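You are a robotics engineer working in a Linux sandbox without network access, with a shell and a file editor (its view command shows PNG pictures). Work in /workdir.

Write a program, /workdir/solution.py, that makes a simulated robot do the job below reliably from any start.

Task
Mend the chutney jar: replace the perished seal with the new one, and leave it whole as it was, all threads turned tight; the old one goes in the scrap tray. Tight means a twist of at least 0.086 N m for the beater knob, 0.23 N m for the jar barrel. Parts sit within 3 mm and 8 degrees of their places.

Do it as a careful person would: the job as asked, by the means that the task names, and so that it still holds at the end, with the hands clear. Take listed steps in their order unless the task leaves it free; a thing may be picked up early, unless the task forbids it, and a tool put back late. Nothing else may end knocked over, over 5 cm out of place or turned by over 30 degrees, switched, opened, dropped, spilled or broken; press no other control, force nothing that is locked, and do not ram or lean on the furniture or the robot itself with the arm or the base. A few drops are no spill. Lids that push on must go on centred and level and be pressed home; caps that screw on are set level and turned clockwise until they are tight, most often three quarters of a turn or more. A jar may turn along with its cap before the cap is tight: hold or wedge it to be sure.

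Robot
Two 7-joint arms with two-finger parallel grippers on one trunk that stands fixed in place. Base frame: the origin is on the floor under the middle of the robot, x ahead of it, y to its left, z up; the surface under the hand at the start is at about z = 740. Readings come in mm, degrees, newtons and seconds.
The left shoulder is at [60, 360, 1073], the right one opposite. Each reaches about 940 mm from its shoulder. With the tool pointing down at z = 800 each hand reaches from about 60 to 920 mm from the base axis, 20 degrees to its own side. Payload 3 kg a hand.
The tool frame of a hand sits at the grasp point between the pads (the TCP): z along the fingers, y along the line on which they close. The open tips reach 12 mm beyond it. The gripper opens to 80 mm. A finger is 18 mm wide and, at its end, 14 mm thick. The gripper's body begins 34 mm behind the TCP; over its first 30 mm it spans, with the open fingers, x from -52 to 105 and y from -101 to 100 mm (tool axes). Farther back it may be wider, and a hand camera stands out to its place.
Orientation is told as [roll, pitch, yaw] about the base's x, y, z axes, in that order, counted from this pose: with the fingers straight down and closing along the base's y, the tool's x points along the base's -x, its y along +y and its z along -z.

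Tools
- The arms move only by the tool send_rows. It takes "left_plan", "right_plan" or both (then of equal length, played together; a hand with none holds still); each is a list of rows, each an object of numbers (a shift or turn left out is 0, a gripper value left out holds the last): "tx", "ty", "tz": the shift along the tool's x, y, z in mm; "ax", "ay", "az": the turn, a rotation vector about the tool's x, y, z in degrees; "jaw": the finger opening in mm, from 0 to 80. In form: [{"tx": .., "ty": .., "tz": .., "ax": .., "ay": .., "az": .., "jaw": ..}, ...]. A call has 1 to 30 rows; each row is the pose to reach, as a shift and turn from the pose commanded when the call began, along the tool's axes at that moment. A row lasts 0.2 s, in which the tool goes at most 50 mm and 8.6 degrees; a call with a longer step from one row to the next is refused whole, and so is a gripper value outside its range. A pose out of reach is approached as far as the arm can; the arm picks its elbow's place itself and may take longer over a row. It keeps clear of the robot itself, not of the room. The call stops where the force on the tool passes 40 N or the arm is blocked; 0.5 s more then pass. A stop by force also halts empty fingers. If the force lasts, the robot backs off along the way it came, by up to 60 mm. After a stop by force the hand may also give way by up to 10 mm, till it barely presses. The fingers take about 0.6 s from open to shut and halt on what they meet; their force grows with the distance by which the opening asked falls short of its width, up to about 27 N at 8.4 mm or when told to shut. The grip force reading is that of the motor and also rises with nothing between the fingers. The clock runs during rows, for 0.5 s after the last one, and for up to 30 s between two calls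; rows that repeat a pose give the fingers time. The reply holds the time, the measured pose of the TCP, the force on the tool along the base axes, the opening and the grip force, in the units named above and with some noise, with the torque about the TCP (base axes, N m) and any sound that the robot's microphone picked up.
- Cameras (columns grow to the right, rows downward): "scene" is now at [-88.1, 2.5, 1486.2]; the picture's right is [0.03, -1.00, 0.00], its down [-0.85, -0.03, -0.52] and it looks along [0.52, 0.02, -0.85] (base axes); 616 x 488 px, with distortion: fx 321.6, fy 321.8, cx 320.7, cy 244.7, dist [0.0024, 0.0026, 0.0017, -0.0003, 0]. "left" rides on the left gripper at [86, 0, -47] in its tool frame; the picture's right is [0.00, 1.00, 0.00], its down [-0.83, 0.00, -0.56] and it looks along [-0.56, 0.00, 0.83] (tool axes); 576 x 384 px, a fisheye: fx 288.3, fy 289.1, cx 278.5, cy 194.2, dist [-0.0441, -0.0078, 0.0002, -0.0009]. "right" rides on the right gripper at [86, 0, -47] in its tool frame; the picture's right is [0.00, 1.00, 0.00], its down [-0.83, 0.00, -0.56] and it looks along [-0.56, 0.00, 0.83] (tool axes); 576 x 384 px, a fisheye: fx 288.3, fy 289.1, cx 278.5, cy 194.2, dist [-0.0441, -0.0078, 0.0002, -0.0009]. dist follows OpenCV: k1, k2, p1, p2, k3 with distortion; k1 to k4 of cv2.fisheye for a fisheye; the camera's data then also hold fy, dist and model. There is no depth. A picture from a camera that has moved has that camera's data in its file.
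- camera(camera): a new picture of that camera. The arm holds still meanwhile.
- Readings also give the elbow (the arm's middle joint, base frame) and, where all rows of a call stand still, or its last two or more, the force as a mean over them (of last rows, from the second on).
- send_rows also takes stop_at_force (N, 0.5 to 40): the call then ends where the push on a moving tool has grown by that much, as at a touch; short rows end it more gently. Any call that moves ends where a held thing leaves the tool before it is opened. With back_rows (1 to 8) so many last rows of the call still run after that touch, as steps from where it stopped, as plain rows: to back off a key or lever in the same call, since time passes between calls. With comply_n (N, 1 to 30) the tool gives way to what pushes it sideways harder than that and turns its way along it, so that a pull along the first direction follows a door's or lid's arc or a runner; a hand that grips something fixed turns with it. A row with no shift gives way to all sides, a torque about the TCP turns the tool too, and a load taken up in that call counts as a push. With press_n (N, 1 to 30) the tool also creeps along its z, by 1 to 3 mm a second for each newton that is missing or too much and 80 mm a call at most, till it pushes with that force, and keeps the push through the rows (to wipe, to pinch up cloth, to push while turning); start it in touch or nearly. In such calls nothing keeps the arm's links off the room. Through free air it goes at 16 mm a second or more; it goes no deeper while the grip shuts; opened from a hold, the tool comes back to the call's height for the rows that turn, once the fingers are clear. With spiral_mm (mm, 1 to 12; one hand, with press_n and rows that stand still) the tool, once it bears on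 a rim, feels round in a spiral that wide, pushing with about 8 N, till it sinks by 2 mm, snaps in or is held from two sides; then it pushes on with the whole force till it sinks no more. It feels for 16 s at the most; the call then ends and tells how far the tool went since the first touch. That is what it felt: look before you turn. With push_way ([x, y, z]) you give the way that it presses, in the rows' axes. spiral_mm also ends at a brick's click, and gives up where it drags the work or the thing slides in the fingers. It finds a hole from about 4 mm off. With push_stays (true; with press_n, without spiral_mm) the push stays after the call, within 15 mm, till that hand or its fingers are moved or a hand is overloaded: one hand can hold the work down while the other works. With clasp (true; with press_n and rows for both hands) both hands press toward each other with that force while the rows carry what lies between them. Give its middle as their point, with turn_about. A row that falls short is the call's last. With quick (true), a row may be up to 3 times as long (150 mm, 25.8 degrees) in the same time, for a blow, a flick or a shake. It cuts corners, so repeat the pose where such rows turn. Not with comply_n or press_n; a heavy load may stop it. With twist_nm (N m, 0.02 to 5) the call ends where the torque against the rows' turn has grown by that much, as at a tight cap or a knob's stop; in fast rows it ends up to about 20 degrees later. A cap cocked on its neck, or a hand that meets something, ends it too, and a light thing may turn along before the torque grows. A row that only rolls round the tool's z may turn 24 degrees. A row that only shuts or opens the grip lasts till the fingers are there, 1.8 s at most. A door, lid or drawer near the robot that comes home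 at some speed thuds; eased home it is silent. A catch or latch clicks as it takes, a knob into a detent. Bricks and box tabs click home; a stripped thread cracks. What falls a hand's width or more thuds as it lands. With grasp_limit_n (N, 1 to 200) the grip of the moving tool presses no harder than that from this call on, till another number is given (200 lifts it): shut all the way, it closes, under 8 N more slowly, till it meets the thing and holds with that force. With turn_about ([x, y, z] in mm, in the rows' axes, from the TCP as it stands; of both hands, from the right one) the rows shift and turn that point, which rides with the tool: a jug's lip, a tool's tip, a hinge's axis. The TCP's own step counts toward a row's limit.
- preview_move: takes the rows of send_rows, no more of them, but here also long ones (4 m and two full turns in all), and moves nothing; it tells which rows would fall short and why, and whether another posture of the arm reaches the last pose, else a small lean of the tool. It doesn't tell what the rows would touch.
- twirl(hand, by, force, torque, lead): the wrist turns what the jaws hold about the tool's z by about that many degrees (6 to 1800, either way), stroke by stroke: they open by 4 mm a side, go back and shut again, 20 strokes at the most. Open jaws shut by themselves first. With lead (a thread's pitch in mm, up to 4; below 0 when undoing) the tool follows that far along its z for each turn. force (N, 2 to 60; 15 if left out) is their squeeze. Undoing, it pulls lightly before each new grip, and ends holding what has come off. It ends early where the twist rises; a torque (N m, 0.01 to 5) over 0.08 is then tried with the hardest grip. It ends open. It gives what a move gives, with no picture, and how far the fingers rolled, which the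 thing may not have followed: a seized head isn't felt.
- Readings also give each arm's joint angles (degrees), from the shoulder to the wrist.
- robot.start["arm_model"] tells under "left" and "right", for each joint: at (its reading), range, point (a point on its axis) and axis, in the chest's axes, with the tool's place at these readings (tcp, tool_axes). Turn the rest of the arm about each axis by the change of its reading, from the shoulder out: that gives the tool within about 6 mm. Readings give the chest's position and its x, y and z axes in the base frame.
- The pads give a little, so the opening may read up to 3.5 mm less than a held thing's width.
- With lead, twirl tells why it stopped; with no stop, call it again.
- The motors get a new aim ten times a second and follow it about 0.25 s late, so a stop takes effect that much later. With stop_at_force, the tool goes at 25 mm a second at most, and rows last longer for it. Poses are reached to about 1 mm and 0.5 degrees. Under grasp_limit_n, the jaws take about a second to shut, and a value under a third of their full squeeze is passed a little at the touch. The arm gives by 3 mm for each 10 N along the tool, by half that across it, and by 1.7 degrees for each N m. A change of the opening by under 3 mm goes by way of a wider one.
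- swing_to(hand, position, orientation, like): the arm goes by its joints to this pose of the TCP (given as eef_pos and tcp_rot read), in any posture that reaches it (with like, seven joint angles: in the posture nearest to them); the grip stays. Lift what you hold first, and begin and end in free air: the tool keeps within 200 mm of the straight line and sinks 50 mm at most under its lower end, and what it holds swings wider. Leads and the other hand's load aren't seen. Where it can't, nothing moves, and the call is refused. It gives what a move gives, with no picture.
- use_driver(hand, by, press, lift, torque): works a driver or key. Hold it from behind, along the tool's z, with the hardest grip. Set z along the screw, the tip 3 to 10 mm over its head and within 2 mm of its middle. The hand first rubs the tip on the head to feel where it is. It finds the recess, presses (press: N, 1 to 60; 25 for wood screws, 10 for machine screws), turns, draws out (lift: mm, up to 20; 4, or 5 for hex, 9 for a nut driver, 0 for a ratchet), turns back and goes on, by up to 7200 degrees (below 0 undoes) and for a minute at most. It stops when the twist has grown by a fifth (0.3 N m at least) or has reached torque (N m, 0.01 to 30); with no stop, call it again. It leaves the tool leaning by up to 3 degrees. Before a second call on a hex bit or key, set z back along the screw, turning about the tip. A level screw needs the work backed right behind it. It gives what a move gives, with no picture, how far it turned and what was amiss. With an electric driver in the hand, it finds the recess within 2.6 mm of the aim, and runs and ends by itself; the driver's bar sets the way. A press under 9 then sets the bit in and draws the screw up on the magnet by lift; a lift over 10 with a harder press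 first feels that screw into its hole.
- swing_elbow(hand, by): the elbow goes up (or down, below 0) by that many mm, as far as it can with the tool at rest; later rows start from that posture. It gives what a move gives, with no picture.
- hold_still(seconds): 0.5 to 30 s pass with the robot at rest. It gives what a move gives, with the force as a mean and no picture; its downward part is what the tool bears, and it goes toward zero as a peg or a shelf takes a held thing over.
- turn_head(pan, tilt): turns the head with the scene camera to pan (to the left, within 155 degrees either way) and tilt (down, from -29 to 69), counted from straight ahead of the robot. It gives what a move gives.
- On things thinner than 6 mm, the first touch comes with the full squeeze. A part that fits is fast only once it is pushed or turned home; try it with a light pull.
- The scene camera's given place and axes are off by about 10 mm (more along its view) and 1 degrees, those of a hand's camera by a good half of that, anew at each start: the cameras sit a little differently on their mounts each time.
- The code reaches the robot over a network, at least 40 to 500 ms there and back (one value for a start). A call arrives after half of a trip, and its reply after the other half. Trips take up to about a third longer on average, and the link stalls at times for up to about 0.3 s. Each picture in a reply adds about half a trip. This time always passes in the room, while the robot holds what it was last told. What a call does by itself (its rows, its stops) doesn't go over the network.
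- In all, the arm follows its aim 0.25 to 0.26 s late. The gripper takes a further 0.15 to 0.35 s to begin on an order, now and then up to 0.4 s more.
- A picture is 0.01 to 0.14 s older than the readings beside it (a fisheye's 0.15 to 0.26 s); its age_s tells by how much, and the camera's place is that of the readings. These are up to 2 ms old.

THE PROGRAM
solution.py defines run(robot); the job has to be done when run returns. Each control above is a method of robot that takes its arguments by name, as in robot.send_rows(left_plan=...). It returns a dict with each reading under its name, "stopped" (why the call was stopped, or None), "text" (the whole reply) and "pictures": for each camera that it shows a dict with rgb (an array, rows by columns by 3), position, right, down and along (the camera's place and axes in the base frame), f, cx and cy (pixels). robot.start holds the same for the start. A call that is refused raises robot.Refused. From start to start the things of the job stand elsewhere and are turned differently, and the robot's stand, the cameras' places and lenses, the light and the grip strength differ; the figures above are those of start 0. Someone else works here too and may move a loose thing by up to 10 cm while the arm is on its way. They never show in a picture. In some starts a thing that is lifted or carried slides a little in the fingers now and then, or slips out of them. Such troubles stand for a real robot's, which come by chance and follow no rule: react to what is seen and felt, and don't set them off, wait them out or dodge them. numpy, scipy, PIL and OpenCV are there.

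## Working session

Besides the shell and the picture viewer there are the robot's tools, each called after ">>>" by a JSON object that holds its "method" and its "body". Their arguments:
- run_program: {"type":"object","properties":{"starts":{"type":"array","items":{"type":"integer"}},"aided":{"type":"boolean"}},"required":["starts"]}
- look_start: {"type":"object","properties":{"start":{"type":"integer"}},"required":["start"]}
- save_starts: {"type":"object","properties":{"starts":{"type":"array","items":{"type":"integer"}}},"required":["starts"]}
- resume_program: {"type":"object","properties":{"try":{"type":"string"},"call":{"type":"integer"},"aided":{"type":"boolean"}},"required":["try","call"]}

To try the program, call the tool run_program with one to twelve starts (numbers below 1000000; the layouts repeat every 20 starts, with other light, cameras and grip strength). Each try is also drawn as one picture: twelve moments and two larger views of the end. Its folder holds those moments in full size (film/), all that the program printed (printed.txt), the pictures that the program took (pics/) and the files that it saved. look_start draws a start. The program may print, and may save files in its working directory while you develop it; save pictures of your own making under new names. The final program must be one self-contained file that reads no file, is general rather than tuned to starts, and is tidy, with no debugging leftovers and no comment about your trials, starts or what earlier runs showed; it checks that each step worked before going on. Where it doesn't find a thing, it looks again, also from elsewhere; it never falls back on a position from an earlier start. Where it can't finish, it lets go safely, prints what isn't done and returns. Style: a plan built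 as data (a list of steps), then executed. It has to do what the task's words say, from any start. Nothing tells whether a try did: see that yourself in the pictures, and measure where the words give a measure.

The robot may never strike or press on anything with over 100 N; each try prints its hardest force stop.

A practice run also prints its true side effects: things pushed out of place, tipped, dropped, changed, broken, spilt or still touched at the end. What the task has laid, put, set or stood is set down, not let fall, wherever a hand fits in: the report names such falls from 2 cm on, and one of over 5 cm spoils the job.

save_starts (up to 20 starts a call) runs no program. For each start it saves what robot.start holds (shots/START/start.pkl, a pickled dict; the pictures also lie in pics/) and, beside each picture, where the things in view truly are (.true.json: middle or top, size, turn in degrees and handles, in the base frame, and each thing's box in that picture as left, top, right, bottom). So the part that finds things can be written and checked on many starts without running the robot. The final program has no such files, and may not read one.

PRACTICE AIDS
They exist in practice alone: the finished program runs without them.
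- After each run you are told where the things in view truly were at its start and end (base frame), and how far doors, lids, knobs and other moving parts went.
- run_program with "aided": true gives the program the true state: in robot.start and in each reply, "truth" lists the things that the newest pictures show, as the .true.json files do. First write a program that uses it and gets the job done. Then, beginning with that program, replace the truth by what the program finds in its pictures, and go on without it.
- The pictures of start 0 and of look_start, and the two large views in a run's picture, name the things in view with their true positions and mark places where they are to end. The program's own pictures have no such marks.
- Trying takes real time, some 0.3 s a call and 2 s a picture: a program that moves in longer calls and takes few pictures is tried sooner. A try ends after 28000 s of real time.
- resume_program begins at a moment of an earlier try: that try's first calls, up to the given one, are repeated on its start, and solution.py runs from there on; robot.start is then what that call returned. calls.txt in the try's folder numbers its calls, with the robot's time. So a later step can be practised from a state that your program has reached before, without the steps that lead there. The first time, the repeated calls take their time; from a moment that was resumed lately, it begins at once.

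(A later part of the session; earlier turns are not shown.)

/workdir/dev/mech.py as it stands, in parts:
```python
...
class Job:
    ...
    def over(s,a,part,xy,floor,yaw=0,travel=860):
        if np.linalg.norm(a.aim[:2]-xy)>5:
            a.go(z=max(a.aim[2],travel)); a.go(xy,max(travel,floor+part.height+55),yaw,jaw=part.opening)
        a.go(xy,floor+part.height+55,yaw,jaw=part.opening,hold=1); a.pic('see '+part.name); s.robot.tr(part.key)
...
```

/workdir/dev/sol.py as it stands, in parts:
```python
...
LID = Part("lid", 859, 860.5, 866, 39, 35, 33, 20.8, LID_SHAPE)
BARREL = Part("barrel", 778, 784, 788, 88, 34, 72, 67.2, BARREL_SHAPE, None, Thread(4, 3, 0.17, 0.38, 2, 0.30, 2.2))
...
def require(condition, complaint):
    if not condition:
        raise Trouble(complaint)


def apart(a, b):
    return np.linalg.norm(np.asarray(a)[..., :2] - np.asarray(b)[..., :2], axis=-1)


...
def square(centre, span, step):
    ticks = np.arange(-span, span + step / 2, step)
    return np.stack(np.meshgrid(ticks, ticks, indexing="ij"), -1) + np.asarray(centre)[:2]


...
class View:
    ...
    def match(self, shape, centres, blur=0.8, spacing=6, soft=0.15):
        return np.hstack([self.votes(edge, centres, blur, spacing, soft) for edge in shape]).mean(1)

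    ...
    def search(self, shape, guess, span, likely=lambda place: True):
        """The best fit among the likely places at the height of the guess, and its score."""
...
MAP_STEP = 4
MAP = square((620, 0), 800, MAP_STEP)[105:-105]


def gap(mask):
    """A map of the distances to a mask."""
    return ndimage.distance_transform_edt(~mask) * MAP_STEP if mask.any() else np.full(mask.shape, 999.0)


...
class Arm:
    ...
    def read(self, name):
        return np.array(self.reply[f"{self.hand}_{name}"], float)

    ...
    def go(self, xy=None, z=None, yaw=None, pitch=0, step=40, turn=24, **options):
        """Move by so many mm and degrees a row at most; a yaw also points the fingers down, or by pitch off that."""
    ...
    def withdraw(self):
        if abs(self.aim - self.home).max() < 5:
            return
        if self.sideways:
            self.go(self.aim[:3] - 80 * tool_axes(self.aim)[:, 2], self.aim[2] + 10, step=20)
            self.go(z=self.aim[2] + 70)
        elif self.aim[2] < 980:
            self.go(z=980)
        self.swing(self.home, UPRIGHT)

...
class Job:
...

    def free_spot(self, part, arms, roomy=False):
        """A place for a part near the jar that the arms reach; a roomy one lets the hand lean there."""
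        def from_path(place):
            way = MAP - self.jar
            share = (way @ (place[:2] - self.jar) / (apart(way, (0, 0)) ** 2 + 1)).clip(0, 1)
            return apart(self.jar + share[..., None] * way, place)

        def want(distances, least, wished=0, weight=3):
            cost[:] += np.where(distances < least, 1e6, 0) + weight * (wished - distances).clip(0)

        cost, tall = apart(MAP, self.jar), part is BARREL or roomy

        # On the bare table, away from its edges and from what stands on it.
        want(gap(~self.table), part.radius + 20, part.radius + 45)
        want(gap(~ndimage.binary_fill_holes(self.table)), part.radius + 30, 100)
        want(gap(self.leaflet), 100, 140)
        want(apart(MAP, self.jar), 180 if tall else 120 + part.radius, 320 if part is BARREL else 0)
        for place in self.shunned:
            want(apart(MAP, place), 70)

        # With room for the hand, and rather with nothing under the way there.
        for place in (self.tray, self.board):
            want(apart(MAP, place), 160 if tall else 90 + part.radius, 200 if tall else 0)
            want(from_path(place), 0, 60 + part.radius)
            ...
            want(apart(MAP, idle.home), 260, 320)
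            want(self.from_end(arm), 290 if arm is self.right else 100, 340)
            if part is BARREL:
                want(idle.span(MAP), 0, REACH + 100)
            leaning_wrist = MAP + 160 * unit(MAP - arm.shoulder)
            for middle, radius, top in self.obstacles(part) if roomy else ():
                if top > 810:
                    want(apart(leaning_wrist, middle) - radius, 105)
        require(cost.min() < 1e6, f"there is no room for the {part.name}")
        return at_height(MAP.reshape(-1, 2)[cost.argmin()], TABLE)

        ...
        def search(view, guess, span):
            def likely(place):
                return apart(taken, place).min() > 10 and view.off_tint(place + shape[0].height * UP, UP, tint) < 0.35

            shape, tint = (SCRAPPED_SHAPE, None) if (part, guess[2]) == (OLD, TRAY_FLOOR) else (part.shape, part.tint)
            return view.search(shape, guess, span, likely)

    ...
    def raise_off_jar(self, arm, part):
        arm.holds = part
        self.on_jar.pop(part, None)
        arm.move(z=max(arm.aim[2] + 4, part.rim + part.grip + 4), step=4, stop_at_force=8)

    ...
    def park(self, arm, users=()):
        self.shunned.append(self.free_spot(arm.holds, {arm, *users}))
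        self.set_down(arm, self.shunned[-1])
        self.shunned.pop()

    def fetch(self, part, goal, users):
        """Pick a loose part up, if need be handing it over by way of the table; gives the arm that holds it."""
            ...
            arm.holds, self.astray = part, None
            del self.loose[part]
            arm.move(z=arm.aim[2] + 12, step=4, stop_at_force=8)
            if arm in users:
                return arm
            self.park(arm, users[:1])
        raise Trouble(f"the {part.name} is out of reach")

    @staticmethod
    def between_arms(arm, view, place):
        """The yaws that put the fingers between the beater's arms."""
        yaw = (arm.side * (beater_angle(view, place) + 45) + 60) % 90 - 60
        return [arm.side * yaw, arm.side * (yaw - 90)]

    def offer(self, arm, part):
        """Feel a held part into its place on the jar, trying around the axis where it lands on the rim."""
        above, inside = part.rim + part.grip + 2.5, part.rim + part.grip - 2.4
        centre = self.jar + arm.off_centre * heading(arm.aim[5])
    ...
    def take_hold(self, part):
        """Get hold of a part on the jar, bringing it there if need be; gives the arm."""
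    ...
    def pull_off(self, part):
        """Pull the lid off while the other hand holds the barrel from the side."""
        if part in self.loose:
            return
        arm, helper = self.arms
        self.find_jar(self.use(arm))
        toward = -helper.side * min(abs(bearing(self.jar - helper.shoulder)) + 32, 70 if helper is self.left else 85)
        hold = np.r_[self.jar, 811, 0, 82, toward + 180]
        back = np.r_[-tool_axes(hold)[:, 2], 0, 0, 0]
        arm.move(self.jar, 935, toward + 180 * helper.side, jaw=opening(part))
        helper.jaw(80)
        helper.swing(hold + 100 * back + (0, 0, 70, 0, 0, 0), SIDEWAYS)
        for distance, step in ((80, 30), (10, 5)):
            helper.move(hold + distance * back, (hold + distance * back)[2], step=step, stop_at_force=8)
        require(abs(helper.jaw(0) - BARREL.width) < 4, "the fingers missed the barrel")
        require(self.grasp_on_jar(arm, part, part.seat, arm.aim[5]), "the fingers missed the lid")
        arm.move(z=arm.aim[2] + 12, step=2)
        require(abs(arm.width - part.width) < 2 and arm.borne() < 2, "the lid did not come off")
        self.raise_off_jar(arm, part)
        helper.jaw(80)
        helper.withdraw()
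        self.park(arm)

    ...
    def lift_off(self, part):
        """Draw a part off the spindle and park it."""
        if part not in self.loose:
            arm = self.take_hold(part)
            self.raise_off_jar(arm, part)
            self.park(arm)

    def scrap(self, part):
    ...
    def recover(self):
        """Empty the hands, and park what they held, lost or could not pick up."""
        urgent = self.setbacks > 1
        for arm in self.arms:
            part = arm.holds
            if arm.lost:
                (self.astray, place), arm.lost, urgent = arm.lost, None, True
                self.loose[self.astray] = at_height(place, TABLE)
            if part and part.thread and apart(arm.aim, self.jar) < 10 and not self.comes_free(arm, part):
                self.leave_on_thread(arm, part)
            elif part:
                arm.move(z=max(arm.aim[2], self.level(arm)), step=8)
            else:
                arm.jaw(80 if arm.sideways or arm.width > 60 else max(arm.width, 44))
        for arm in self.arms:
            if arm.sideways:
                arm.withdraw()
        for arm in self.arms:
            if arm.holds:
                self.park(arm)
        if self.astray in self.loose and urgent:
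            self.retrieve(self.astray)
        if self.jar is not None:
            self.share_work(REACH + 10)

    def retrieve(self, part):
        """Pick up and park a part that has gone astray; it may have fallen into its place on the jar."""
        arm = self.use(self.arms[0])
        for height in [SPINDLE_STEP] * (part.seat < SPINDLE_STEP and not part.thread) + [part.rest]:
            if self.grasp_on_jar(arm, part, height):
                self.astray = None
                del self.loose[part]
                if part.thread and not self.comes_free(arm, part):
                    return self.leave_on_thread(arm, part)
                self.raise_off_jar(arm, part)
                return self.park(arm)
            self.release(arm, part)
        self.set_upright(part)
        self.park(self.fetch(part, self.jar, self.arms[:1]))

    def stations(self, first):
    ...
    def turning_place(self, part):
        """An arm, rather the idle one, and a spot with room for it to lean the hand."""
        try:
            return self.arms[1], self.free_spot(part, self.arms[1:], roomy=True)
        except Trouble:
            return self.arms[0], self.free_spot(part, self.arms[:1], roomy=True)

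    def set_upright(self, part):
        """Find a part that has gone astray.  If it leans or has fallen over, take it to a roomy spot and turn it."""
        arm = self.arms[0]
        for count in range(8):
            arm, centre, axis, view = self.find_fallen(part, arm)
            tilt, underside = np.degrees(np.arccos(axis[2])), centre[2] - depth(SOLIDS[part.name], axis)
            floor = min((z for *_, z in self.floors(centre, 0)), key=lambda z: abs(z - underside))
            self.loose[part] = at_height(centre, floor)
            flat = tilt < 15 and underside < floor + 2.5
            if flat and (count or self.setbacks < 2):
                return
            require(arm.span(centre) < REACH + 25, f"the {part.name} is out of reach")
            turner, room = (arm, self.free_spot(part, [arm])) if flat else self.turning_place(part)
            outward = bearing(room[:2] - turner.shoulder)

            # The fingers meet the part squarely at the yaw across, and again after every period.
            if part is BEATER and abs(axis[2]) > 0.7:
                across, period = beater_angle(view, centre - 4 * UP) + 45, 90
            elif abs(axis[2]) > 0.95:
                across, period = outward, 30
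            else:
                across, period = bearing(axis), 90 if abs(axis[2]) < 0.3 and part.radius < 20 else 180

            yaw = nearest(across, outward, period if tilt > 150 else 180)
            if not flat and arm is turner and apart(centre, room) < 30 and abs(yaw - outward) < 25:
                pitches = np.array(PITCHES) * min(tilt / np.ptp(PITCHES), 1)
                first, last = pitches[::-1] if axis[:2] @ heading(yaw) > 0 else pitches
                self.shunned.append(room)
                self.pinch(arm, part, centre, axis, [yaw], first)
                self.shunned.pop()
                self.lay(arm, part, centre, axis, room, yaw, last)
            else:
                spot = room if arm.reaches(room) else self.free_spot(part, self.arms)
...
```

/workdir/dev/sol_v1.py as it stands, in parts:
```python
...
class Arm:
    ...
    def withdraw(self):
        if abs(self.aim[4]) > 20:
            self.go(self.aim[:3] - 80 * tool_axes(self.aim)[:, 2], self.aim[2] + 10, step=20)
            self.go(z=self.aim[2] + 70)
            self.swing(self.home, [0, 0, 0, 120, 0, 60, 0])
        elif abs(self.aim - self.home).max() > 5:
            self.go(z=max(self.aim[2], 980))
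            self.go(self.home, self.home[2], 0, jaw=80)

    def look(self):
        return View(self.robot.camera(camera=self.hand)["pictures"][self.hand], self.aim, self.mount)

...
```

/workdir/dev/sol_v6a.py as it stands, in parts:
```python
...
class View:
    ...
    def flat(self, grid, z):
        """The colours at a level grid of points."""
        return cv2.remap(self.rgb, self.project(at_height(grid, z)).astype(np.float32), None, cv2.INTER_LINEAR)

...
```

```bash
cd /workdir; ./lt 039 145 150 | head -40; echo; ./lt 039 147 150 | head -40
```

```text
289 l {stop_: 6} [643.1,-41.3,801.8] r [0.1,0.0,-0.1] w 18.7 38.2 STOP row 6 
>>> the beater slipped out of the right hand
  beater 130 score 0.65 [482. 73. 747.] tilt 18 to -113 true [481. 72. 749.] 19
  beater 12 score 0.72 [481. 73. 747.] tilt 18 to -141 true [481. 72. 749.] 19
  beater 130 score 0.14 [602. -59. 763.] tilt 166 to -123 true [ 122. -104. 5.] 180
  beater 130 score 0.04 [337. 59. 750.] tilt 58 to -82 true [ 122. -104. 5.] 180
  beater 130 score -0.02 [660. -4. 760.] tilt 87 to -120 true [ 122. -104. 5.] 180
  beater 130 score -0.06 [ 356. -164. 750.] tilt 95 to 8 true [ 122. -104. 5.] 180
  beater 130 score 0.00 true [ 122. -104. 5.] 180
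  beater 130 score 0.14 [665. -5. 761.] tilt 48 to 159 true [ 122. -104. 5.] 180
  beater 130 score 0.00 [366. 273. 749.] tilt 94 to -179 true [ 122. -104. 5.] 180
  beater 130 score 0.13 [ 252. -242. 748.] tilt 99 to 92 true [ 122. -104. 5.] 180
471 l [336.6,-271.4,897.1] r [-0.4,0.2,-130.2] w 79.9 0.1 REACH
  beater 130 score 0.16 [680. -71. 764.] tilt 45 to 128 true [ 122. -104. 5.] 180
  beater 130 score 0.23 [ 499. -173. 745.] tilt 11 to -179 true [ 122. -104. 5.] 180
  beater 12 score -0.01 [ 504. -175. 747.] tilt 90 to 134 true [ 122. -104. 5.] 180
  beater 130 score 0.16 [588. 213. 748.] tilt 127 to 150 true [ 122. -104. 5.] 180
  beater 130 score 0.00 true [ 122. -104. 5.] 180
  beater 130 score 0.10 [687. 247. 748.] tilt 66 to -23 true [ 122. -104. 5.] 180
  beater 130 score -0.06 [328. 316. 747.] tilt 90 to 14 true [ 122. -104. 5.] 180
  beater 130 score -0.01 [ 329. -364. 748.] tilt 87 to 1 true [ 122. -104. 5.] 180
  beater 130 score 0.00 true [ 122. -104. 5.] 180
  beater 130 score 0.17 [616. 279. 750.] tilt 106 to 154 true [ 122. -104. 5.] 180
  beater 130 score 0.00 true [ 122. -104. 5.] 180
  beater 130 score 0.00 true [ 122. -104. 5.] 180
  beater 130 score -0.10 [391. 409. 747.] tilt 93 to -179 true [ 122. -104. 5.] 180
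  beater 130 score 0.14 [734. 432. 748.] tilt 88 to 101 true [ 122. -104. 5.] 180
  beater 130 score 0.07 [378. 610. 755.] tilt 129 to 180 true [ 122. -104. 5.] 180
  beater 130 score 0.03 [540. 654. 751.] tilt 97 to -92 true [ 122. -104. 5.] 180
  beater 130 score -0.04 [784. 669. 748.] tilt 99 to 93 true [ 122. -104. 5.] 180

336 l [648.6,29.5,849.5] r [0.1,-0.1,20.9] w 0.3 17.5 heard=thud STOP row 3 the held thing left the tool
>>> the beater slipped out of the left hand
  beater 130 score 0.60 [631. 22. 748.] tilt 173 to -108 true [632. 22. 745.] 180
  beater 12 score 0.46 [632. 23. 747.] tilt 178 to -144 true [632. 22. 745.] 180
377 l {stop_: 3} [632.3,22.5,756.1] r [0.0,-0.3,22.3] w 45.7 0.6 STOP row 6 
  beater 130 score 0.58 [519. -68. 747.] tilt 178 to 73 true [518. -69. 745.] 180
  beater 12 score 0.54 [519. -68. 747.] tilt 179 to 10 true [518. -69. 745.] 180
  beater 130 score 0.61 [513. -88. 744.] tilt 1 to 125 true [512. -88. 746.] 0
  beater 12 score 0.60 [513. -88. 744.] tilt 2 to 51 true [512. -88. 746.] 0
REFUSED swing_to it found no way there; nothing moved
>>> it found no way there; nothing moved
  beater 130 score 0.57 [513. -88. 745.] tilt 179 to -169 true [512. -88. 746.] 0
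  beater 12 score 0.55 [513. -88. 744.] tilt 0 to 41 true [512. -88. 746.] 0
  beater 130 score 0.59 [629. -4. 745.] tilt 171 to -32 true [628. -3. 746.] 0
  beater 12 score 0.55 [628. -3. 744.] tilt 179 to 144 true [628. -3. 746.] 0
591 l {twist: 0.09} [701.0,121.5,835.7] r [0.1,0.1,-122.3] w 21.6 25.3 STOP row 16 the torque grew by the amount asked
615 l [541.1,345.3,921.6] r [0.0,0.1,0.1] w 0.0 19.4 STOP row 4 the held thing left the tool
>>> the barrel slipped out of the left hand
  barrel 130 score 0.51 [526. 441. 784.] tilt 179 to -89 true [525. 441. 784.] 0
  barrel 12 score 0.77 [525. 441. 785.] tilt 179 to 139 true [525. 441. 784.] 0
693 l {twist: 0.17} [700.6,121.1,850.2] r [-0.1,0.1,20.0] w 67.9 25.1 STOP row 4 the torque grew by the amount asked
729 l {stop_: 18} [701.5,120.6,892.1] r [-0.3,-0.3,0.0] w 20.6 24.5 heard=snap STOP row 11 
```

```bash
cd /workdir; n=$(grep -n "slipped" runs/039_start145/log.txt | head -1| cut -d: -f1); sed -n "$((n-8)),$((n+62))p" runs/039_start145/log.txt | grep -v TRUTH | sed 's/ e \[[-0-9,]*\]//' | cut -c1-190
```

```text
   FOUND beater [476.25  -3.9  740.  ]
342  r  t 530.8 p [475.1,-3.3,805.7] r [0.0,0.0,-0.1] F [1.0,0.5,-0.1] Tz 0.01 w 53.7 0.2 j [24,28,16,127,-16,28,52]
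343  r {stop_: 5} t 533.4 p [476.2,-4.4,756.5] r [0.0,0.0,-0.1] F [0.7,-0.5,0.4] Tz 0.0 w 53.7 0.0 j [26,34,12,125,-18,23,54]
344  r {stop_: 5} t 534.5 p [475.4,-4.1,753.6] r [0.0,0.0,-0.1] F [-0.9,0.3,0.2] Tz 0.01 w 53.7 0.0 j [26,35,12,125,-18,22,54]
345  r  t 535.5 p [476.5,-3.6,753.7] r [0.0,0.0,-0.1] F [0.3,-0.6,0.0] Tz 0.03 w 53.7 0.2 j [26,35,12,124,-18,22,54]
346  r  t 537.2 p [476.5,-3.6,753.8] r [0.0,0.0,0.3] F [-0.6,-0.2,0.6] Tz -0.01 w 21.2 38.2 j [26,35,12,124,-18,22,53]
347  r {stop_: 8} t 538.4 p [476.2,-3.7,766.5] r [0.0,0.0,0.3] F [-0.6,0.2,-0.4] Tz -0.03 w 21.2 37.6 j [26,33,13,125,-18,24,53]
348  r  t 539.9 p [475.8,-2.7,850.8] r [0.0,0.0,0.3] F [-0.4,-0.2,0.2] Tz 0.02 w 0.4 29.5 j [22,22,18,128,-12,33,49]
>>>   the beater slipped out of the right hand
349  r  t 541.2 p [476.0,-2.7,850.8] r [0.0,0.1,0.3] F [-0.5,-0.3,0.2] Tz -0.02 w 44.2 0.2 j [22,22,18,128,-12,33,49]
350  l  t 542.2 p [380.1,559.7,1080.2] r [0.2,0.2,-0.1] F [0.3,-0.6,0.9] Tz 0.0 w 43.9 0.1 j [-29,-31,-3,148,-2,63,-30]
351  r  t 543.0 p [476.5,-4.1,857.0] r [0.0,0.0,0.3] F [-0.3,-0.5,-0.5] Tz -0.02 w 44.2 0.1 j [22,21,18,128,-12,33,48]
352  r  t 544.5 p [640.3,-42.0,855.9] r [0.0,0.3,50.5] F [-0.4,0.0,1.3] Tz -0.04 w 44.2 0.1 j [8,38,24,100,-20,46,-10]
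353  r  t 545.7 p [640.6,-42.1,855.5] r [0.1,0.0,50.1] F [0.4,0.0,-0.2] Tz 0.0 w 54.1 0.1 j [8,38,24,101,-20,46,-9]
354  r {stop_: 5} t 547.2 p [643.2,-39.9,833.6] r [0.1,0.0,50.0] F [-0.2,-0.6,-0.5] Tz 0.0 w 54.1 0.1 j [8,41,23,100,-21,44,-9]
355  r {stop_: 5} t 548.4 p [643.0,-40.2,829.7] r [0.1,0.0,50.1] F [-0.4,-0.2,0.7] Tz 0.04 w 54.1 0.1 j [8,41,22,99,-21,44,-8]
356  r  t 549.4 p [643.0,-40.1,830.0] r [0.1,0.0,50.0] F [0.6,0.3,1.2] Tz -0.02 w 54.1 0.0 j [8,41,22,99,-21,44,-8]
357  r  t 550.3 p [642.2,-40.0,829.8] r [0.1,0.0,50.1] F [-0.4,1.0,0.4] Tz -0.02 w 54.1 0.0 j [8,41,22,100,-21,44,-8]
358  r  t 551.7 p [642.3,-40.1,829.8] r [0.1,0.0,50.0] F [-1.3,1.4,0.3] Tz -0.04 w 5.0 38.4 j [8,41,22,100,-21,44,-8]
359  r  t 552.9 p [642.3,-40.1,829.7] r [0.2,0.0,50.0] F [0.2,0.5,0.2] Tz -0.03 w 54.3 0.0 j [8,41,23,100,-21,44,-8]
360  r  t 553.8 p [642.2,-38.9,855.3] r [0.2,0.0,50.0] F [0.5,-0.7,0.4] Tz 0.02 w 54.3 0.1 j [8,38,24,100,-20,46,-9]
361  r {stop_: 5} t 555.6 p [642.2,-40.0,826.1] r [0.2,0.0,50.0] F [-0.4,-0.4,0.0] Tz 0.0 w 54.3 0.0 j [9,41,22,100,-21,43,-8]
362  r {stop_: 5} t 556.7 p [642.6,-39.9,823.6] r [0.2,0.0,50.0] F [0.1,-0.7,-0.5] Tz 0.0 w 54.3 0.1 j [9,42,22,99,-21,43,-8]
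363  r  t 557.7 p [642.5,-40.0,823.5] r [0.2,0.0,50.0] F [-0.3,-0.5,0.0] Tz 0.03 w 54.3 0.0 j [9,42,22,99,-21,43,-8]
364  r  t 559.3 p [642.5,-40.3,823.0] r [-0.1,-0.2,50.0] F [0.6,0.7,1.1] Tz 0.02 w 5.3 37.8 j [9,42,22,100,-21,43,-8]
365  r  t 560.6 p [642.4,-40.1,823.0] r [-0.3,0.2,50.1] F [0.7,0.4,-1.1] Tz -0.01 w 53.9 0.1 j [9,42,22,100,-22,43,-8]
366  r  t 561.8 p [641.9,-41.5,856.3] r [-0.3,0.2,50.1] F [-0.4,0.4,0.1] Tz -0.02 w 53.9 0.0 j [8,38,23,100,-20,46,-9]
367  r  t 563.0 p [642.0,-41.5,856.5] r [-0.3,0.2,50.1] F [-0.8,-0.4,-1.1] Tz 0.03 w 80.1 0.0 j [8,38,23,100,-20,46,-9]
368  r  t 564.1 p [642.9,-41.7,856.3] r [-0.1,-0.1,-0.3] F [-0.1,-0.3,-1.0] Tz -0.01 w 80.1 0.0 j [17,36,14,100,-12,44,36]
369  r  t 565.7 p [476.6,-3.9,854.7] r [-0.2,-0.3,0.2] F [-0.1,-0.2,-0.1] Tz 0.03 w 80.1 0.1 j [23,21,17,128,-11,33,48]
370  r  t 567.5 p [475.7,-5.5,889.8] r [0.1,-0.2,-50.1] F [-0.2,-0.4,0.5] Tz -0.01 w 80.1 0.1 j [31,16,10,128,-5,37,94]
371 camera right far_beater
372  r  t 569.5 p [475.3,-4.4,888.6] r [-0.2,0.1,40.0] F [-0.4,-0.3,0.2] Tz -0.01 w 80.1 0.0 j [16,17,25,128,-12,37,9]
373 camera right far_beater
374  r  t 571.6 p [475.5,-4.2,889.7] r [0.1,0.2,130.1] F [-1.4,-0.6,-0.3] Tz -0.01 w 80.1 0.0 j [2,20,38,127,-20,39,-76]
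375 camera right far_beater
   INSPECT beater 130 score 0.65 [482.  73. 747.] tilt 18 to -113 true [481.  72. 749.] 19
376  r  t 586.4 p [475.6,-4.2,889.7] r [0.1,0.2,130.1] F [0.9,0.1,0.0] Tz 0.0 w 80.1 0.1 j [2,20,38,127,-20,39,-76]
377  r  t 588.2 p [476.3,-4.7,889.4] r [0.0,0.0,-0.2] F [0.6,0.1,-0.6] Tz 0.02 w 80.1 0.1 j [22,16,18,128,-8,37,46]
378  r  t 589.1 p [483.1,70.0,887.8] r [-0.2,0.1,0.0] F [-0.2,0.6,-0.2] Tz 0.0 w 80.1 0.1 j [28,25,18,115,-11,42,53]
379  r  t 590.9 p [484.6,72.2,806.2] r [-0.2,-0.1,-49.7] F [0.1,-1.1,-0.1] Tz 0.0 w 80.1 0.1 j [39,33,6,114,-7,33,100]
380 camera right near_beater
381  r  t 593.0 p [483.8,70.7,806.2] r [-0.1,0.2,40.1] F [0.1,-0.4,-0.6] Tz 0.02 w 80.1 0.2 j [21,36,24,114,-24,35,22]
382 camera right near_beater
383  r  t 595.0 p [483.6,71.0,805.7] r [0.1,0.3,130.0] F [0.7,-0.6,-0.5] Tz -0.01 w 80.1 0.0 j [7,42,40,112,-42,41,-58]
384 camera right near_beater
   INSPECT beater 12 score 0.72 [481.  73. 747.] tilt 18 to -141 true [481.  72. 749.] 19
   SPOT beater [448. -36. 740.]
385  r  t 604.0 p [482.4,72.4,805.7] r [0.0,0.1,41.5] F [0.0,0.0,-0.6] Tz 0.02 w 45.6 0.0 j [22,36,24,114,-24,35,20]
386  r {stop_: 4} t 606.4 p [480.8,73.1,761.8] r [-0.1,0.1,42.1] F [-0.1,0.0,0.6] Tz 0.03 w 45.6 0.1 j [24,42,21,112,-27,32,22]
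387  r  t 607.4 p [482.0,72.8,763.2] r [-0.1,0.1,42.1] F [-0.3,1.0,0.0] Tz 0.0 w 45.6 0.1 j [24,41,21,112,-27,32,22]
388  r  t 608.4 p [482.0,73.8,761.9] r [-0.1,0.1,42.1] F [1.0,0.7,-0.2] Tz -0.03 w 45.6 0.1 j [24,42,21,112,-27,32,22]
389  r  t 609.4 p [482.1,72.7,761.8] r [-0.1,0.1,42.1] F [0.6,-0.6,0.3] Tz 0.04 w 45.6 0.1 j [24,42,21,112,-27,32,22]
390  r {stop_: 3} t 611.1 p [480.2,73.8,752.8] r [-0.1,0.1,42.1] F [0.1,0.0,-0.1] Tz 0.0 w 45.6 0.1 j [24,43,20,111,-28,31,22]
391  r  t 612.8 p [480.7,73.6,753.3] r [0.2,-0.3,41.7] F [0.4,0.1,0.7] Tz 0.0 w 20.5 37.8 j [24,42,20,112,-28,30,22]
392  r {stop_: 8} t 618.0 p [480.0,74.1,862.8] r [0.2,-0.2,41.7] F [-0.3,-0.2,-0.2] Tz -0.02 w 20.5 37.9 j [18,30,28,115,-21,40,18]
393  r  t 619.8 p [447.9,-35.0,862.0] r [0.1,-0.1,44.2] F [0.4,-0.2,0.4] Tz -0.01 w 1.3 0.0 heard=thud j [8,16,31,136,-16,31,7]
394  r  t 621.1 p [447.9,-35.3,861.7] r [0.1,-0.1,44.2] F [-0.1,-0.9,-1.1] Tz -0.01 w 59.9 0.1 heard=thud j [8,16,31,136,-16,31,7]
395  r  t 621.9 p [447.6,-36.4,864.4] r [0.1,-0.1,44.2] F [-0.5,-0.9,0.2] Tz 0.02 w 59.9 0.0 j [7,16,31,136,-15,31,6]
396  r  t 622.7 p [447.5,-36.4,864.2] r [0.1,-0.1,44.2] F [-0.3,-0.1,-0.7] Tz 0.0 w 59.9 0.1 j [7,16,31,136,-15,31,6]
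397  r  t 623.8 p [446.7,-38.0,978.2] r [0.1,-0.2,44.2] F [0.8,-0.6,0.2] Tz 0.01 w 59.9 0.0 j [4,-1,36,134,1,46,-5]
398 swing r  t 625.6 p [419.9,-330.6,1080.0] r [0.2,-0.1,-0.1] F [-0.7,0.4,0.6] Tz 0.01 w 59.9 0.1 j [3,-34,2,150,1,64,4]
399  l  t 627.0 p [380.1,559.3,1080.3] r [0.2,0.2,-0.2] F [-0.6,0.3,0.3] Tz -0.01 w 79.9 0.0 j [-29,-31,-3,148,-2,63,-30]
400  l  t 627.9 p [380.1,559.3,1080.3] r [0.2,0.2,-0.2] F [-0.8,0.1,0.3] Tz -0.03 w 79.9 0.0 j [-29,-31,-3,148,-2,63,-30]
401  l  t 632.4 p [446.7,-35.9,934.5] r [0.2,0.2,-0.2] F [0.4,0.0,-0.1] Tz -0.04 w 79.9 0.0 j [1,16,46,125,-17,45,57]
402  l  t 634.9 p [445.2,-35.8,885.9] r [0.3,0.0,49.7] F [0.5,-1.0,-0.4] Tz -0.02 w 79.9 0.0 j [11,20,35,126,-18,39,108]
403 camera left far_beater
404  l  t 636.9 p [446.4,-35.9,886.9] r [0.1,0.1,-40.0] F [0.2,0.4,0.2] Tz 0.01 w 79.9 0.0 j [-4,26,50,125,-30,42,26]
405 camera left far_beater
406  l  t 639.0 p [445.8,-35.8,887.5] r [-0.4,0.2,-130.1] F [-0.4,-0.3,-0.3] Tz -0.01 w 79.9 0.0 j [-17,38,65,123,-46,50,-54]
```

```bash
cd /workdir; n=$(grep -n "REFUSED" runs/039_start147/log.txt | head -1| cut -d: -f1); sed -n "$((n-22)),$((n+6))p" runs/039_start147/log.txt | grep -v TRUTH | cut -c1-190
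```

```text
414  r {stop_: 2.5} t 683.2 p [524.2,-72.6,763.3] r [0.0,-29.5,56.0] F [0.5,0.2,-0.8] Tz 0.01 w 16.8 25.0 e [315,-294,1269] STOP row 4  j [11,39,9,135,-37,-21,-1]
415  r  t 684.4 p [524.2,-72.3,763.0] r [-0.1,-30.2,55.9] F [0.4,-0.2,-0.6] Tz -0.02 w 60.1 0.1 e [314,-296,1271] j [12,39,9,135,-36,-22,-1]
416  r  t 686.3 p [524.1,-73.6,867.2] r [-0.2,-30.1,56.0] F [0.0,-0.2,0.4] Tz 0.02 w 60.1 0.0 e [263,-367,1331] j [-16,26,36,140,-46,-7,5]
417  r  t 687.7 p [524.8,-73.6,866.3] r [0.1,0.2,55.9] F [-0.1,0.4,0.3] Tz -0.01 w 60.1 0.1 e [266,-362,1327] j [-18,28,50,126,-34,40,-1]
418  r  t 689.9 p [525.0,-72.5,890.7] r [-0.4,-0.1,-50.2] F [0.4,0.2,-0.8] Tz 0.02 w 80.0 0.0 e [227,-320,1355] j [-2,18,34,127,-17,39,94]
419 camera right far_beater
420  r  t 691.9 p [524.8,-72.6,890.3] r [-0.2,0.0,39.9] F [-0.1,0.2,0.3] Tz -0.01 w 80.0 0.0 e [246,-349,1342] j [-17,23,49,127,-27,41,11]
421 camera right far_beater
422  r  t 693.9 p [525.1,-72.9,890.8] r [0.2,0.2,129.7] F [0.2,0.3,-0.9] Tz -0.01 w 80.0 0.0 e [277,-405,1313] j [-31,34,64,125,-44,48,-68]
423 camera right far_beater
   INSPECT beater 130 score 0.61 [513. -88. 744.] tilt 1 to 125 true [512. -88. 746.] 0
424  r  t 704.3 p [525.1,-72.9,890.9] r [0.2,0.2,129.7] F [-0.2,0.1,-0.1] Tz 0.02 w 80.0 0.1 e [277,-405,1313] j [-31,34,64,125,-44,48,-68]
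425  r  t 706.1 p [524.7,-72.9,890.8] r [-0.1,0.2,-0.6] F [-0.2,-0.3,-0.4] Tz 0.04 w 80.0 0.0 e [232,-334,1347] j [-10,20,41,127,-21,39,47]
426  r  t 706.8 p [512.7,-88.1,889.5] r [-0.1,0.1,0.0] F [0.0,0.6,-0.2] Tz 0.01 w 80.0 0.2 e [221,-338,1356] j [-12,18,42,131,-20,37,45]
427  r  t 708.6 p [512.1,-89.0,807.9] r [-0.1,0.0,-50.2] F [0.5,0.5,0.0] Tz 0.01 w 80.0 0.0 e [265,-315,1322] j [3,27,26,130,-25,28,99]
428 camera right near_beater
429  r  t 710.6 p [513.0,-88.9,807.8] r [0.2,0.1,40.0] F [-0.3,0.0,0.2] Tz 0.01 w 80.0 0.0 e [291,-361,1304] j [-14,33,42,128,-42,33,20]
430 camera right near_beater
431  r  t 712.7 p [512.3,-89.0,807.1] r [0.0,0.3,129.6] F [0.5,-1.0,-0.2] Tz -0.01 w 80.0 0.0 e [311,-411,1273] j [-26,42,54,127,-57,41,-61]
432 camera right near_beater
   INSPECT beater 12 score 0.60 [513. -88. 744.] tilt 2 to 51 true [512. -88. 746.] 0
433  r  t 721.7 p [511.9,-90.2,980.3] r [0.1,0.2,129.7] F [-0.4,0.7,-0.5] Tz -0.01 w 80.0 0.0 e [220,-429,1348] j [-51,28,85,127,-35,56,-74]
REFUSED swing_to it found no way there; nothing moved
>>>   it found no way there; nothing moved
434  l  t 722.5 p [379.8,560.0,1080.0] r [0.0,-0.1,0.0] F [0.0,0.0,-0.5] Tz 0.01 w 59.8 0.1 e [-22,320,1389] j [-28,-31,-3,148,-2,63,-30]
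435  r  t 723.3 p [511.9,-90.2,980.3] r [0.1,0.2,129.7] F [0.5,-0.1,0.8] Tz -0.02 w 80.0 0.0 e [220,-428,1349] j [-51,28,85,127,-35,56,-74]
436 swing r  t 726.7 p [420.3,-330.1,1079.7] r [0.1,-0.1,-0.2] F [0.4,0.0,0.0] Tz 0.04 w 80.0 0.0 e [-48,-362,1383] j [2,-34,2,150,1,64,4]
437  l  t 730.3 p [697.4,121.1,941.8] r [-0.1,-0.1,9.9] F [0.4,-0.8,0.7] Tz 0.02 w 59.8 0.1 e [296,325,1297] j [1,33,23,94,-15,56,39]
```

```bash
cd /workdir; cat dev/slips.py; python dev/slips.py 2>&1 | tail -40
```

```text
# harness only: lets go of the carried part at random moments
import numpy as np
def install(robot, brief, P=0.35, seed=0, only=None, most=99):
    rng=np.random.default_rng(int(abs(robot.start['right_eef_pos'][0])*10+abs(robot.start['left_ft_force'][0])*1e5)+seed)
    orig=robot.__getattr__('send_rows'); st=dict(part=None,rows=0,when=None,n=0,again=None)
    def send_rows(**k):
        hand='left' if 'left_plan' in k else 'right'; arm=getattr(robot.job,hand); rows=k[hand+'_plan']
        if not any(a.holds for a in robot.job.arms): st['part']=None
        if arm.holds is None: return orig(**k)
        if st['part'] is not arm.holds:
            ok=rng.random()<P and (only is None or arm.holds.name in only) and st['n']<most and st['again'] is not arm.holds
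            st.update(part=arm.holds,rows=0,when=rng.integers(2,38) if ok else None,again=None)
        if st['when'] is not None and st['rows']+len(rows)>st['when']:
            i=st['when']-st['rows']; name=arm.holds.name; w=arm.width+4.5
            rows=[dict(r) for r in (rows+[rows[-1]]*3)[:min(30,i+4)]]
            for r in rows[i:]: r['jaw']=min(80,w)
            k=dict(k); k[hand+'_plan']=rows
            orig(**k); orig(**{hand+'_plan':[{}]*2}); rep=dict(orig(**{hand+'_plan':[{'jaw':0}]}))
            st.update(when=None,n=st['n']+1,again=arm.holds)
            robot.tag='slip'; robot.camera(camera=hand)
            t=[t for n,t in robot.truth.items() if name.split()[-1]==n.split()[-1] and name.split()[0] in n]
            robot.say('   INJECT',name,'from',np.round(rep[hand+'_eef_pos']),'jar',np.round(robot.job.jar),'->',[(x['centre'],x['tilt']) for x in t])
            rep['stopped']=f'stopped in row {len(rows)}: the held thing left the tool'
            return rep
        st['rows']+=len(rows)
        return orig(**k)
    robot.send_rows=send_rows
```

```bash
cd /workdir; python tmp/park3.py >/dev/null; python -c "
import cv2; im=cv2.imread('tmp/park.png'); print(im.shape)"
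```

```text
(572, 1505, 3)
```

View /workdir/tmp/park.png

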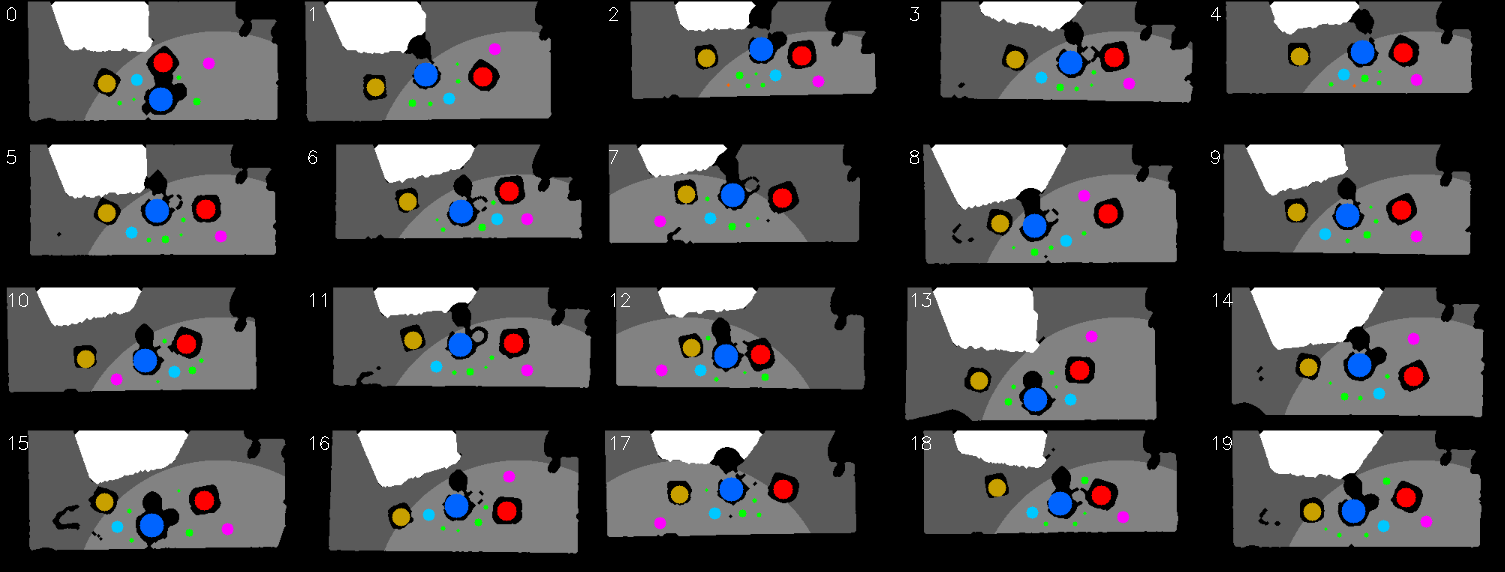

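```bash
cd /workdir; cat > tmp/slipstat.py <<'E'
import glob,re,sys,numpy as np
key={'beater':'wire beater','thrust washer':'hrust washer','nylon washer':'nylon washer','perished seal':'erished seal','knob':'beater knob','barrel':'jar barrel','lid':'tney jar lid','new seal':'new seal'}
seen=set()
for f in sorted(glob.glob('runs/*/log.txt')):
    L=open(f).read().split('\n')
    if any('INJECT' in l for l in L): continue
    for i,l in enumerate(L):
        m=re.match(r'>>>   the (.*) slipped out',l)
        if not m: continue
        ps=[(re.search(r' p (\[[^]]*\])',x),x) for x in L[max(0,i-6):i]]; ps=[(eval(a[1]),x) for a,x in ps if a]
        end=None
        for x in L[i:i+160]:
            k=re.search(r'INSPECT.*true \[(.*)\] (\d+)',x)
            if k: end=([float(v) for v in k[1].replace(',',' ').split()],k[2]); 
            if k and ' 12 ' in x: break
            if 'FOUND '+m[1] in x and end is None: end=([float(v) for v in re.search(r'\[(.*)\]',x)[1].split()],'f'); break
        a,b=np.array(ps[-2][0]),np.array(ps[-1][0])
        s=f"{m[1][:8]:8s} {a.round().astype(int)} -> {b.round().astype(int)} end {end and np.round(end[0]).astype(int)} {end and end[1]} d {end and np.linalg.norm(np.array(end[0])[:2]-b[:2]).round()}"
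        print(f.split('/')[1],s)
E
python tmp/slipstat.py
```

```text
024_start21 beater   [448 223 862] -> [447 226 765] end [463 242 740] f d 22.0
024_start32 perished [623 118 801] -> [622 118 845] end [718  27 740] f d 132.0
024_start42 beater   [599  80 861] -> [616  65 861] end [557  35 740] f d 65.0
029_start0 barrel   [464 -62 895] -> [464 -62 895] end None None d None
029_start0 knob     [464 -64 880] -> [464 -63 881] end None None d None
029_start13 perished [411  98 801] -> [411  98 844] end [457 -24 740] f d 130.0
029_start3 barrel   [650 -94 894] -> [650 -94 895] end None None d None
029_start3 knob     [649 -96 881] -> [649 -96 881] end None None d None
029_start6 barrel   [645 -47 896] -> [645 -46 895] end None None d None
029_start6 knob     [644 -48 881] -> [644 -47 881] end None None d None
029_start9 barrel   [605  27 894] -> [605  27 894] end None None d None
029_start9 knob     [607  30 882] -> [607  30 882] end None None d None
031_start102 perished [760 -71 850] -> [ 725 -290  850] end [ 738 -214  740] f d 77.0
031_start102 thrust w [ 580 -165  849] -> [759 -72 848] end None None d None
031_start108 nylon wa [550  76 850] -> [ 534 -206  850] end None None d None
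031_start120 beater   [464 -63 843] -> [465 -62 842] end [524  70 740] f d 144.0
031_start121 nylon wa [428 135 850] -> [428 136 810] end [427 137 740] f d 2.0
031_start135 knob     [ 451 -179  856] -> [ 452 -180  819] end [ 450 -179  740] f d 2.0
036_start102 beater   [609 -92 767] -> [607 -92 850] end [593 170 746] 0 d 262.0
036_start120 beater   [ 462 -257  850] -> [ 462 -121  850] end [ 439 -339  746] 0 d 219.0
037_start8 nylon wa [ 457 -183  849] -> [ 456 -184  764] end [ 560 -348  750] 139 d 194.0
038_start8 nylon wa [551  74 849] -> [ 624 -174  850] end [592 -80 743] 0 d 100.0
039_start140 beater   [ 451 -256  850] -> [ 460 -120  847] end [ 396 -346  746] 0 d 235.0
039_start145 beater   [476  -4 766] -> [476  -3 851] end [481  72 749] 19 d 75.0
039_start147 beater   [628  -4 849] -> [649  30 850] end [632  22 745] 180 d 18.0
039_start147 barrel   [514 383 922] -> [541 345 922] end [525 441 784] 0 d 97.0
039_start150 beater   [ 558 -251  852] -> [ 560 -252  765] end [ 560 -254  746] 0 d 2.0
039_start151 thrust w [514   6 849] -> [517   7 765] end [518   8 743] 0 d 2.0
039_start151 thrust w [517   8 765] -> [515   8 848] end [514   8 743] 0 d 1.0
039_start151 nylon wa [ 736 -198  849] -> [ 716 -146  849] end [783 -85 753] 90 d 90.0
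```

```bash
cd /workdir; python - <<'E'
p='dev/sol.py'; s=open(p).read()
def rep(a,b):
    global s
    assert s.count(a)==1,(s.count(a),a)
    s=s.replace(a,b)
rep('''        want(gap(~ndimage.binary_fill_holes(self.table)), part.radius + 30, 100)
''','''        want(gap(~ndimage.binary_fill_holes(self.table)), part.radius + 30, 100 if part in (LID, BARREL) else 190, 2)
''')
open(p,'w').write(s)
E
python tmp/park3.py | cut -c1-150
```

```text
0 r lid:l[548,472]/r[,580,-256] bar:l[548,472]/r[,612,-344] nyl:l[548,472]/- new yaw 0
1 r lid:l[476,,8]/- bar:l[588,596]/- nyl:l[588,592]/- new yaw 0
2 r lid:l[560,152]/r[,576,-360] bar:l[564,356]/r[,576,-360] nyl:l[564,340]/- new yaw 0
3 r lid:l[544,120]/r[,560,-412] bar:l[576,372]/r[,560,-412] nyl:l[588,332]/- new yaw 0
4 r lid:l[600,152]/r[,576,-332] bar:l[584,452]/r[,576,-332] nyl:l[564,204]/- new yaw 0
5 r lid:l[580,496]/r[476,40] bar:l[580,496]/- nyl:l[572,492]/- new yaw 0
6 r lid:l[560,136]/r[,576,-224] bar:l[588,404]/r[,592,-368] nyl:l[600,404]/- new yaw 0
7 l lid:r[,552,-108]/l[548,52] bar:r[,572,-248]/l[584,492] nyl:r[,564,-232]/l[560,652] new yaw 0
8 r lid:l[452,-44]/r[516,-88] bar:l[536,592]/- nyl:l[548,568]/- new yaw 0
9 r lid:l[544,492]/- bar:l[544,492]/r[,520,-148] nyl:l[568,504]/- new yaw 0
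10 r lid:l[536,196]/r[,536,-152] bar:l[532,528]/- nyl:l[568,508]/- new yaw 0
11 r lid:l[552,156]/r[,572,-224] bar:l[584,300]/r[,564,-424] nyl:l[584,300]/- new yaw 0
12 l lid:r[,576,-236]/l[556,436] bar:r[,628,-260]/l[572,496] nyl:r[,628,-244]/- new yaw 0
13 r lid:l[504,596]/- bar:l[504,596]/- nyl:l[516,596]/- new yaw 0
14 r lid:l[400,-28]/r[424,72] bar:l[608,544]/r[420,68] nyl:l[616,524]/- new yaw 0
15 r lid:l[624,488]/- bar:l[624,488]/- nyl:l[624,444]/- new yaw 0
16 r lid:l[416,-68]/r[440,72] bar:l[616,468]/r[412,-4] nyl:l[588,460]/- new yaw 0
17 l lid:r[,528,-108]/l[524,20] bar:r[,552,-260]/l[528,544] nyl:r[500,-84]/l[564,640] new yaw 0
18 r lid:l[564,140]/- bar:l[580,468]/- nyl:l[616,444]/- new yaw 0
19 r lid:l[616,520]/- bar:l[616,520]/- nyl:l[624,492]/- new yaw 0
```

View /workdir/tmp/park.png

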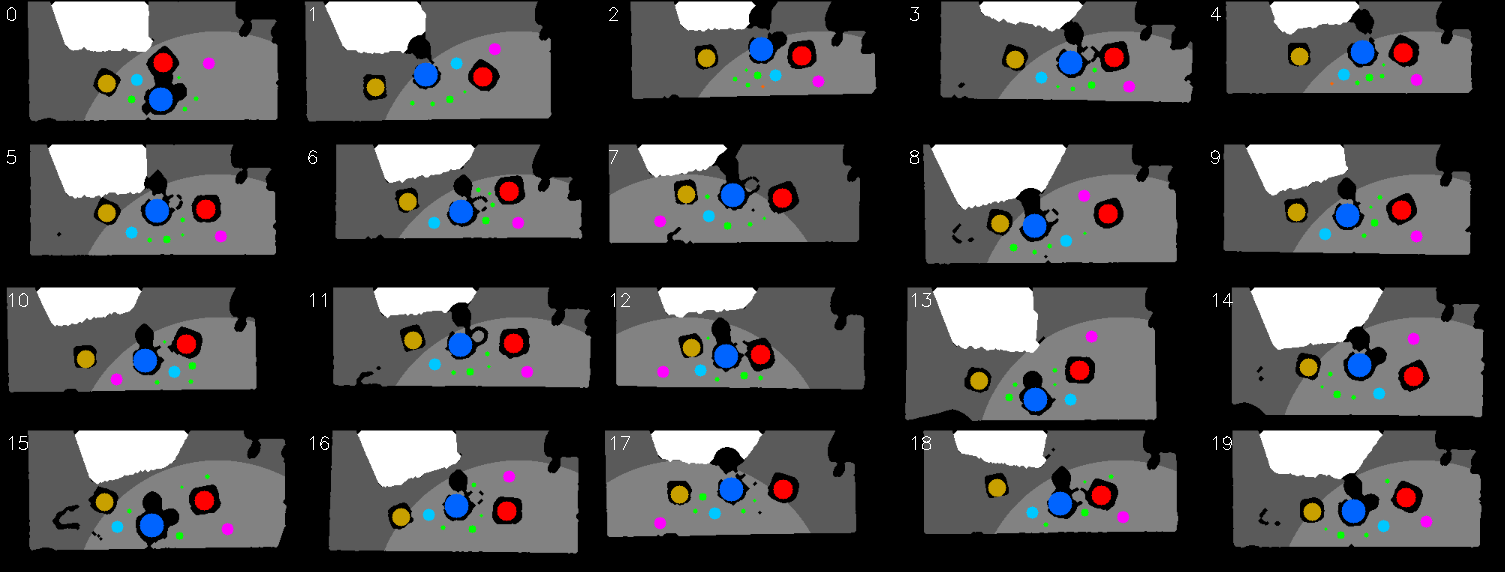

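```bash
cd /workdir; python - <<'E'
p='dev/sol.py'; s=open(p).read()
def rep(a,b):
    global s
    assert s.count(a)==1,(s.count(a),a)
    s=s.replace(a,b)
rep('''        want(gap(~ndimage.binary_fill_holes(self.table)), part.radius + 30, 100 if part in (LID, BARREL) else 190, 2)
''','''        from_edge = gap(~ndimage.binary_fill_holes(self.table))
        want(from_edge, part.radius + 30, 100)
        want(from_edge, 0, 0 if part in (LID, BARREL) else 170, weight=1.5)
''')
rep('''    def free_spot(self, part, arms, roomy=False):
        """A place for a part near the jar that the arms reach; a roomy one lets the hand lean there."""
''','''    def spot_costs(self, part, arms, roomy=False):
        """A map of how badly each place suits a part that the arms are to reach; a roomy one lets the hand lean."""
''')
rep("np.where(distances < least, 1e6, 0)","np.where(distances < least, UNFIT, 0)")
rep('''        require(cost.min() < 1e6, f"there is no room for the {part.name}")
''','''        return cost

    def free_spot(self, part, arms, roomy=False):
        cost = self.spot_costs(part, arms, roomy)
        require(cost.min() < UNFIT, f"there is no room for the {part.name}")
''')
rep('''MAP = square((620, 0), 800, MAP_STEP)[105:-105]
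''','''MAP = square((620, 0), 800, MAP_STEP)[105:-105]
UNFIT = 1e6     # the cost of a place that will not do
''')
rep('''    @staticmethod
    def between_arms(''','''    def clear_away(self, part):
        """Park a loose part anew, unless it lies well enough."""
        if self.spot_costs(part, self.arms[:1]).flat[apart(MAP, self.loose[part]).argmin()] >= UNFIT:
            self.park(self.fetch(part, self.jar, self.arms[:1]))

    @staticmethod
    def between_arms(''')
rep('''        if part in self.loose:
            return
        arm, helper = self.arms
''','''        if part in self.loose:
            return self.clear_away(part)
        arm, helper = self.arms
''')
rep('''        if part in self.loose:
            return
        arm, thread = self.use''','''        if part in self.loose:
            return self.clear_away(part)
        arm, thread = self.use''')
rep('''        if part not in self.loose:
            arm = self.take_hold(part)
            self.raise_off_jar(arm, part)
            self.park(arm)
''','''        if part in self.loose:
            return self.clear_away(part)
        arm = self.take_hold(part)
        self.raise_off_jar(arm, part)
        self.park(arm)
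''')
rep('''        """Pick up and park a part that has gone astray; it may have fallen into its place on the jar."""
''','''        """Get a part that has gone astray to lie upright; it may have fallen into its place on the jar."""
''')
rep('''        self.set_upright(part)
        self.park(self.fetch(part, self.jar, self.arms[:1]))
''','''        self.set_upright(part)
        self.astray = None
''')
rep('''        """Empty the hands, and park what they held, lost or could not pick up."""
''','''        """Empty the hands, park what they held, and retrieve what they lost or could not pick up."""
''')
rep('''            flat = tilt < 15 and underside < floor + 2.5
            if flat and (count or self.setbacks < 2):
                return
''','''            if tilt < 15 and underside < floor + 2.5 and (count or self.setbacks < 2):
                return
''')
rep('''            turner, room = (arm, self.free_spot(part, [arm])) if flat else self.turning_place(part)
''','''            toppled = tilt > 35     # else it settles flat once it is moved
            turner, room = self.turning_place(part) if toppled else (arm, self.free_spot(part, [arm]))
''')
rep("if not flat and arm is turner and","if toppled and arm is turner and")
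rep('''        """Find a part that has gone astray.  If it leans or has fallen over, take it to a roomy spot and turn it."""
''','''        """Find a part that has gone astray.  Move it if it leans; turn it, in a roomy spot, if it has fallen over."""
''')
rep('''        elif self.aim[2] < 980:
            self.go(z=980)
''','''        else:
            self.go(z=max(self.aim[2], 980))
            if abs(self.aim[5]) > 70:
                self.go(yaw=0)
''')
open(p,'w').write(s)
E
python tmp/park3.py | cut -c1-150 | grep -c room; sed -n '/def scrap/,/def slide_on/p' dev/sol.py
```

```text
0
    def scrap(self, part):
        """Lay the perished seal in the scrap tray and see that it lies there."""
        if part in self.on_jar:
            arm = self.take_hold(part)
            self.raise_off_jar(arm, part)
            if not arm.reaches(self.tray):
                self.park(arm, self.arms)
        if part in self.loose:
            arm = self.fetch(part, self.tray, self.arms)
        self.find_tray(arm)
        self.set_down(arm, self.tray)
        self.find_part(arm, part)
        require(self.loose[part][2] == TRAY_FLOOR, f"the {part.name} is not in the tray")

    def slide_on(self, part):
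```

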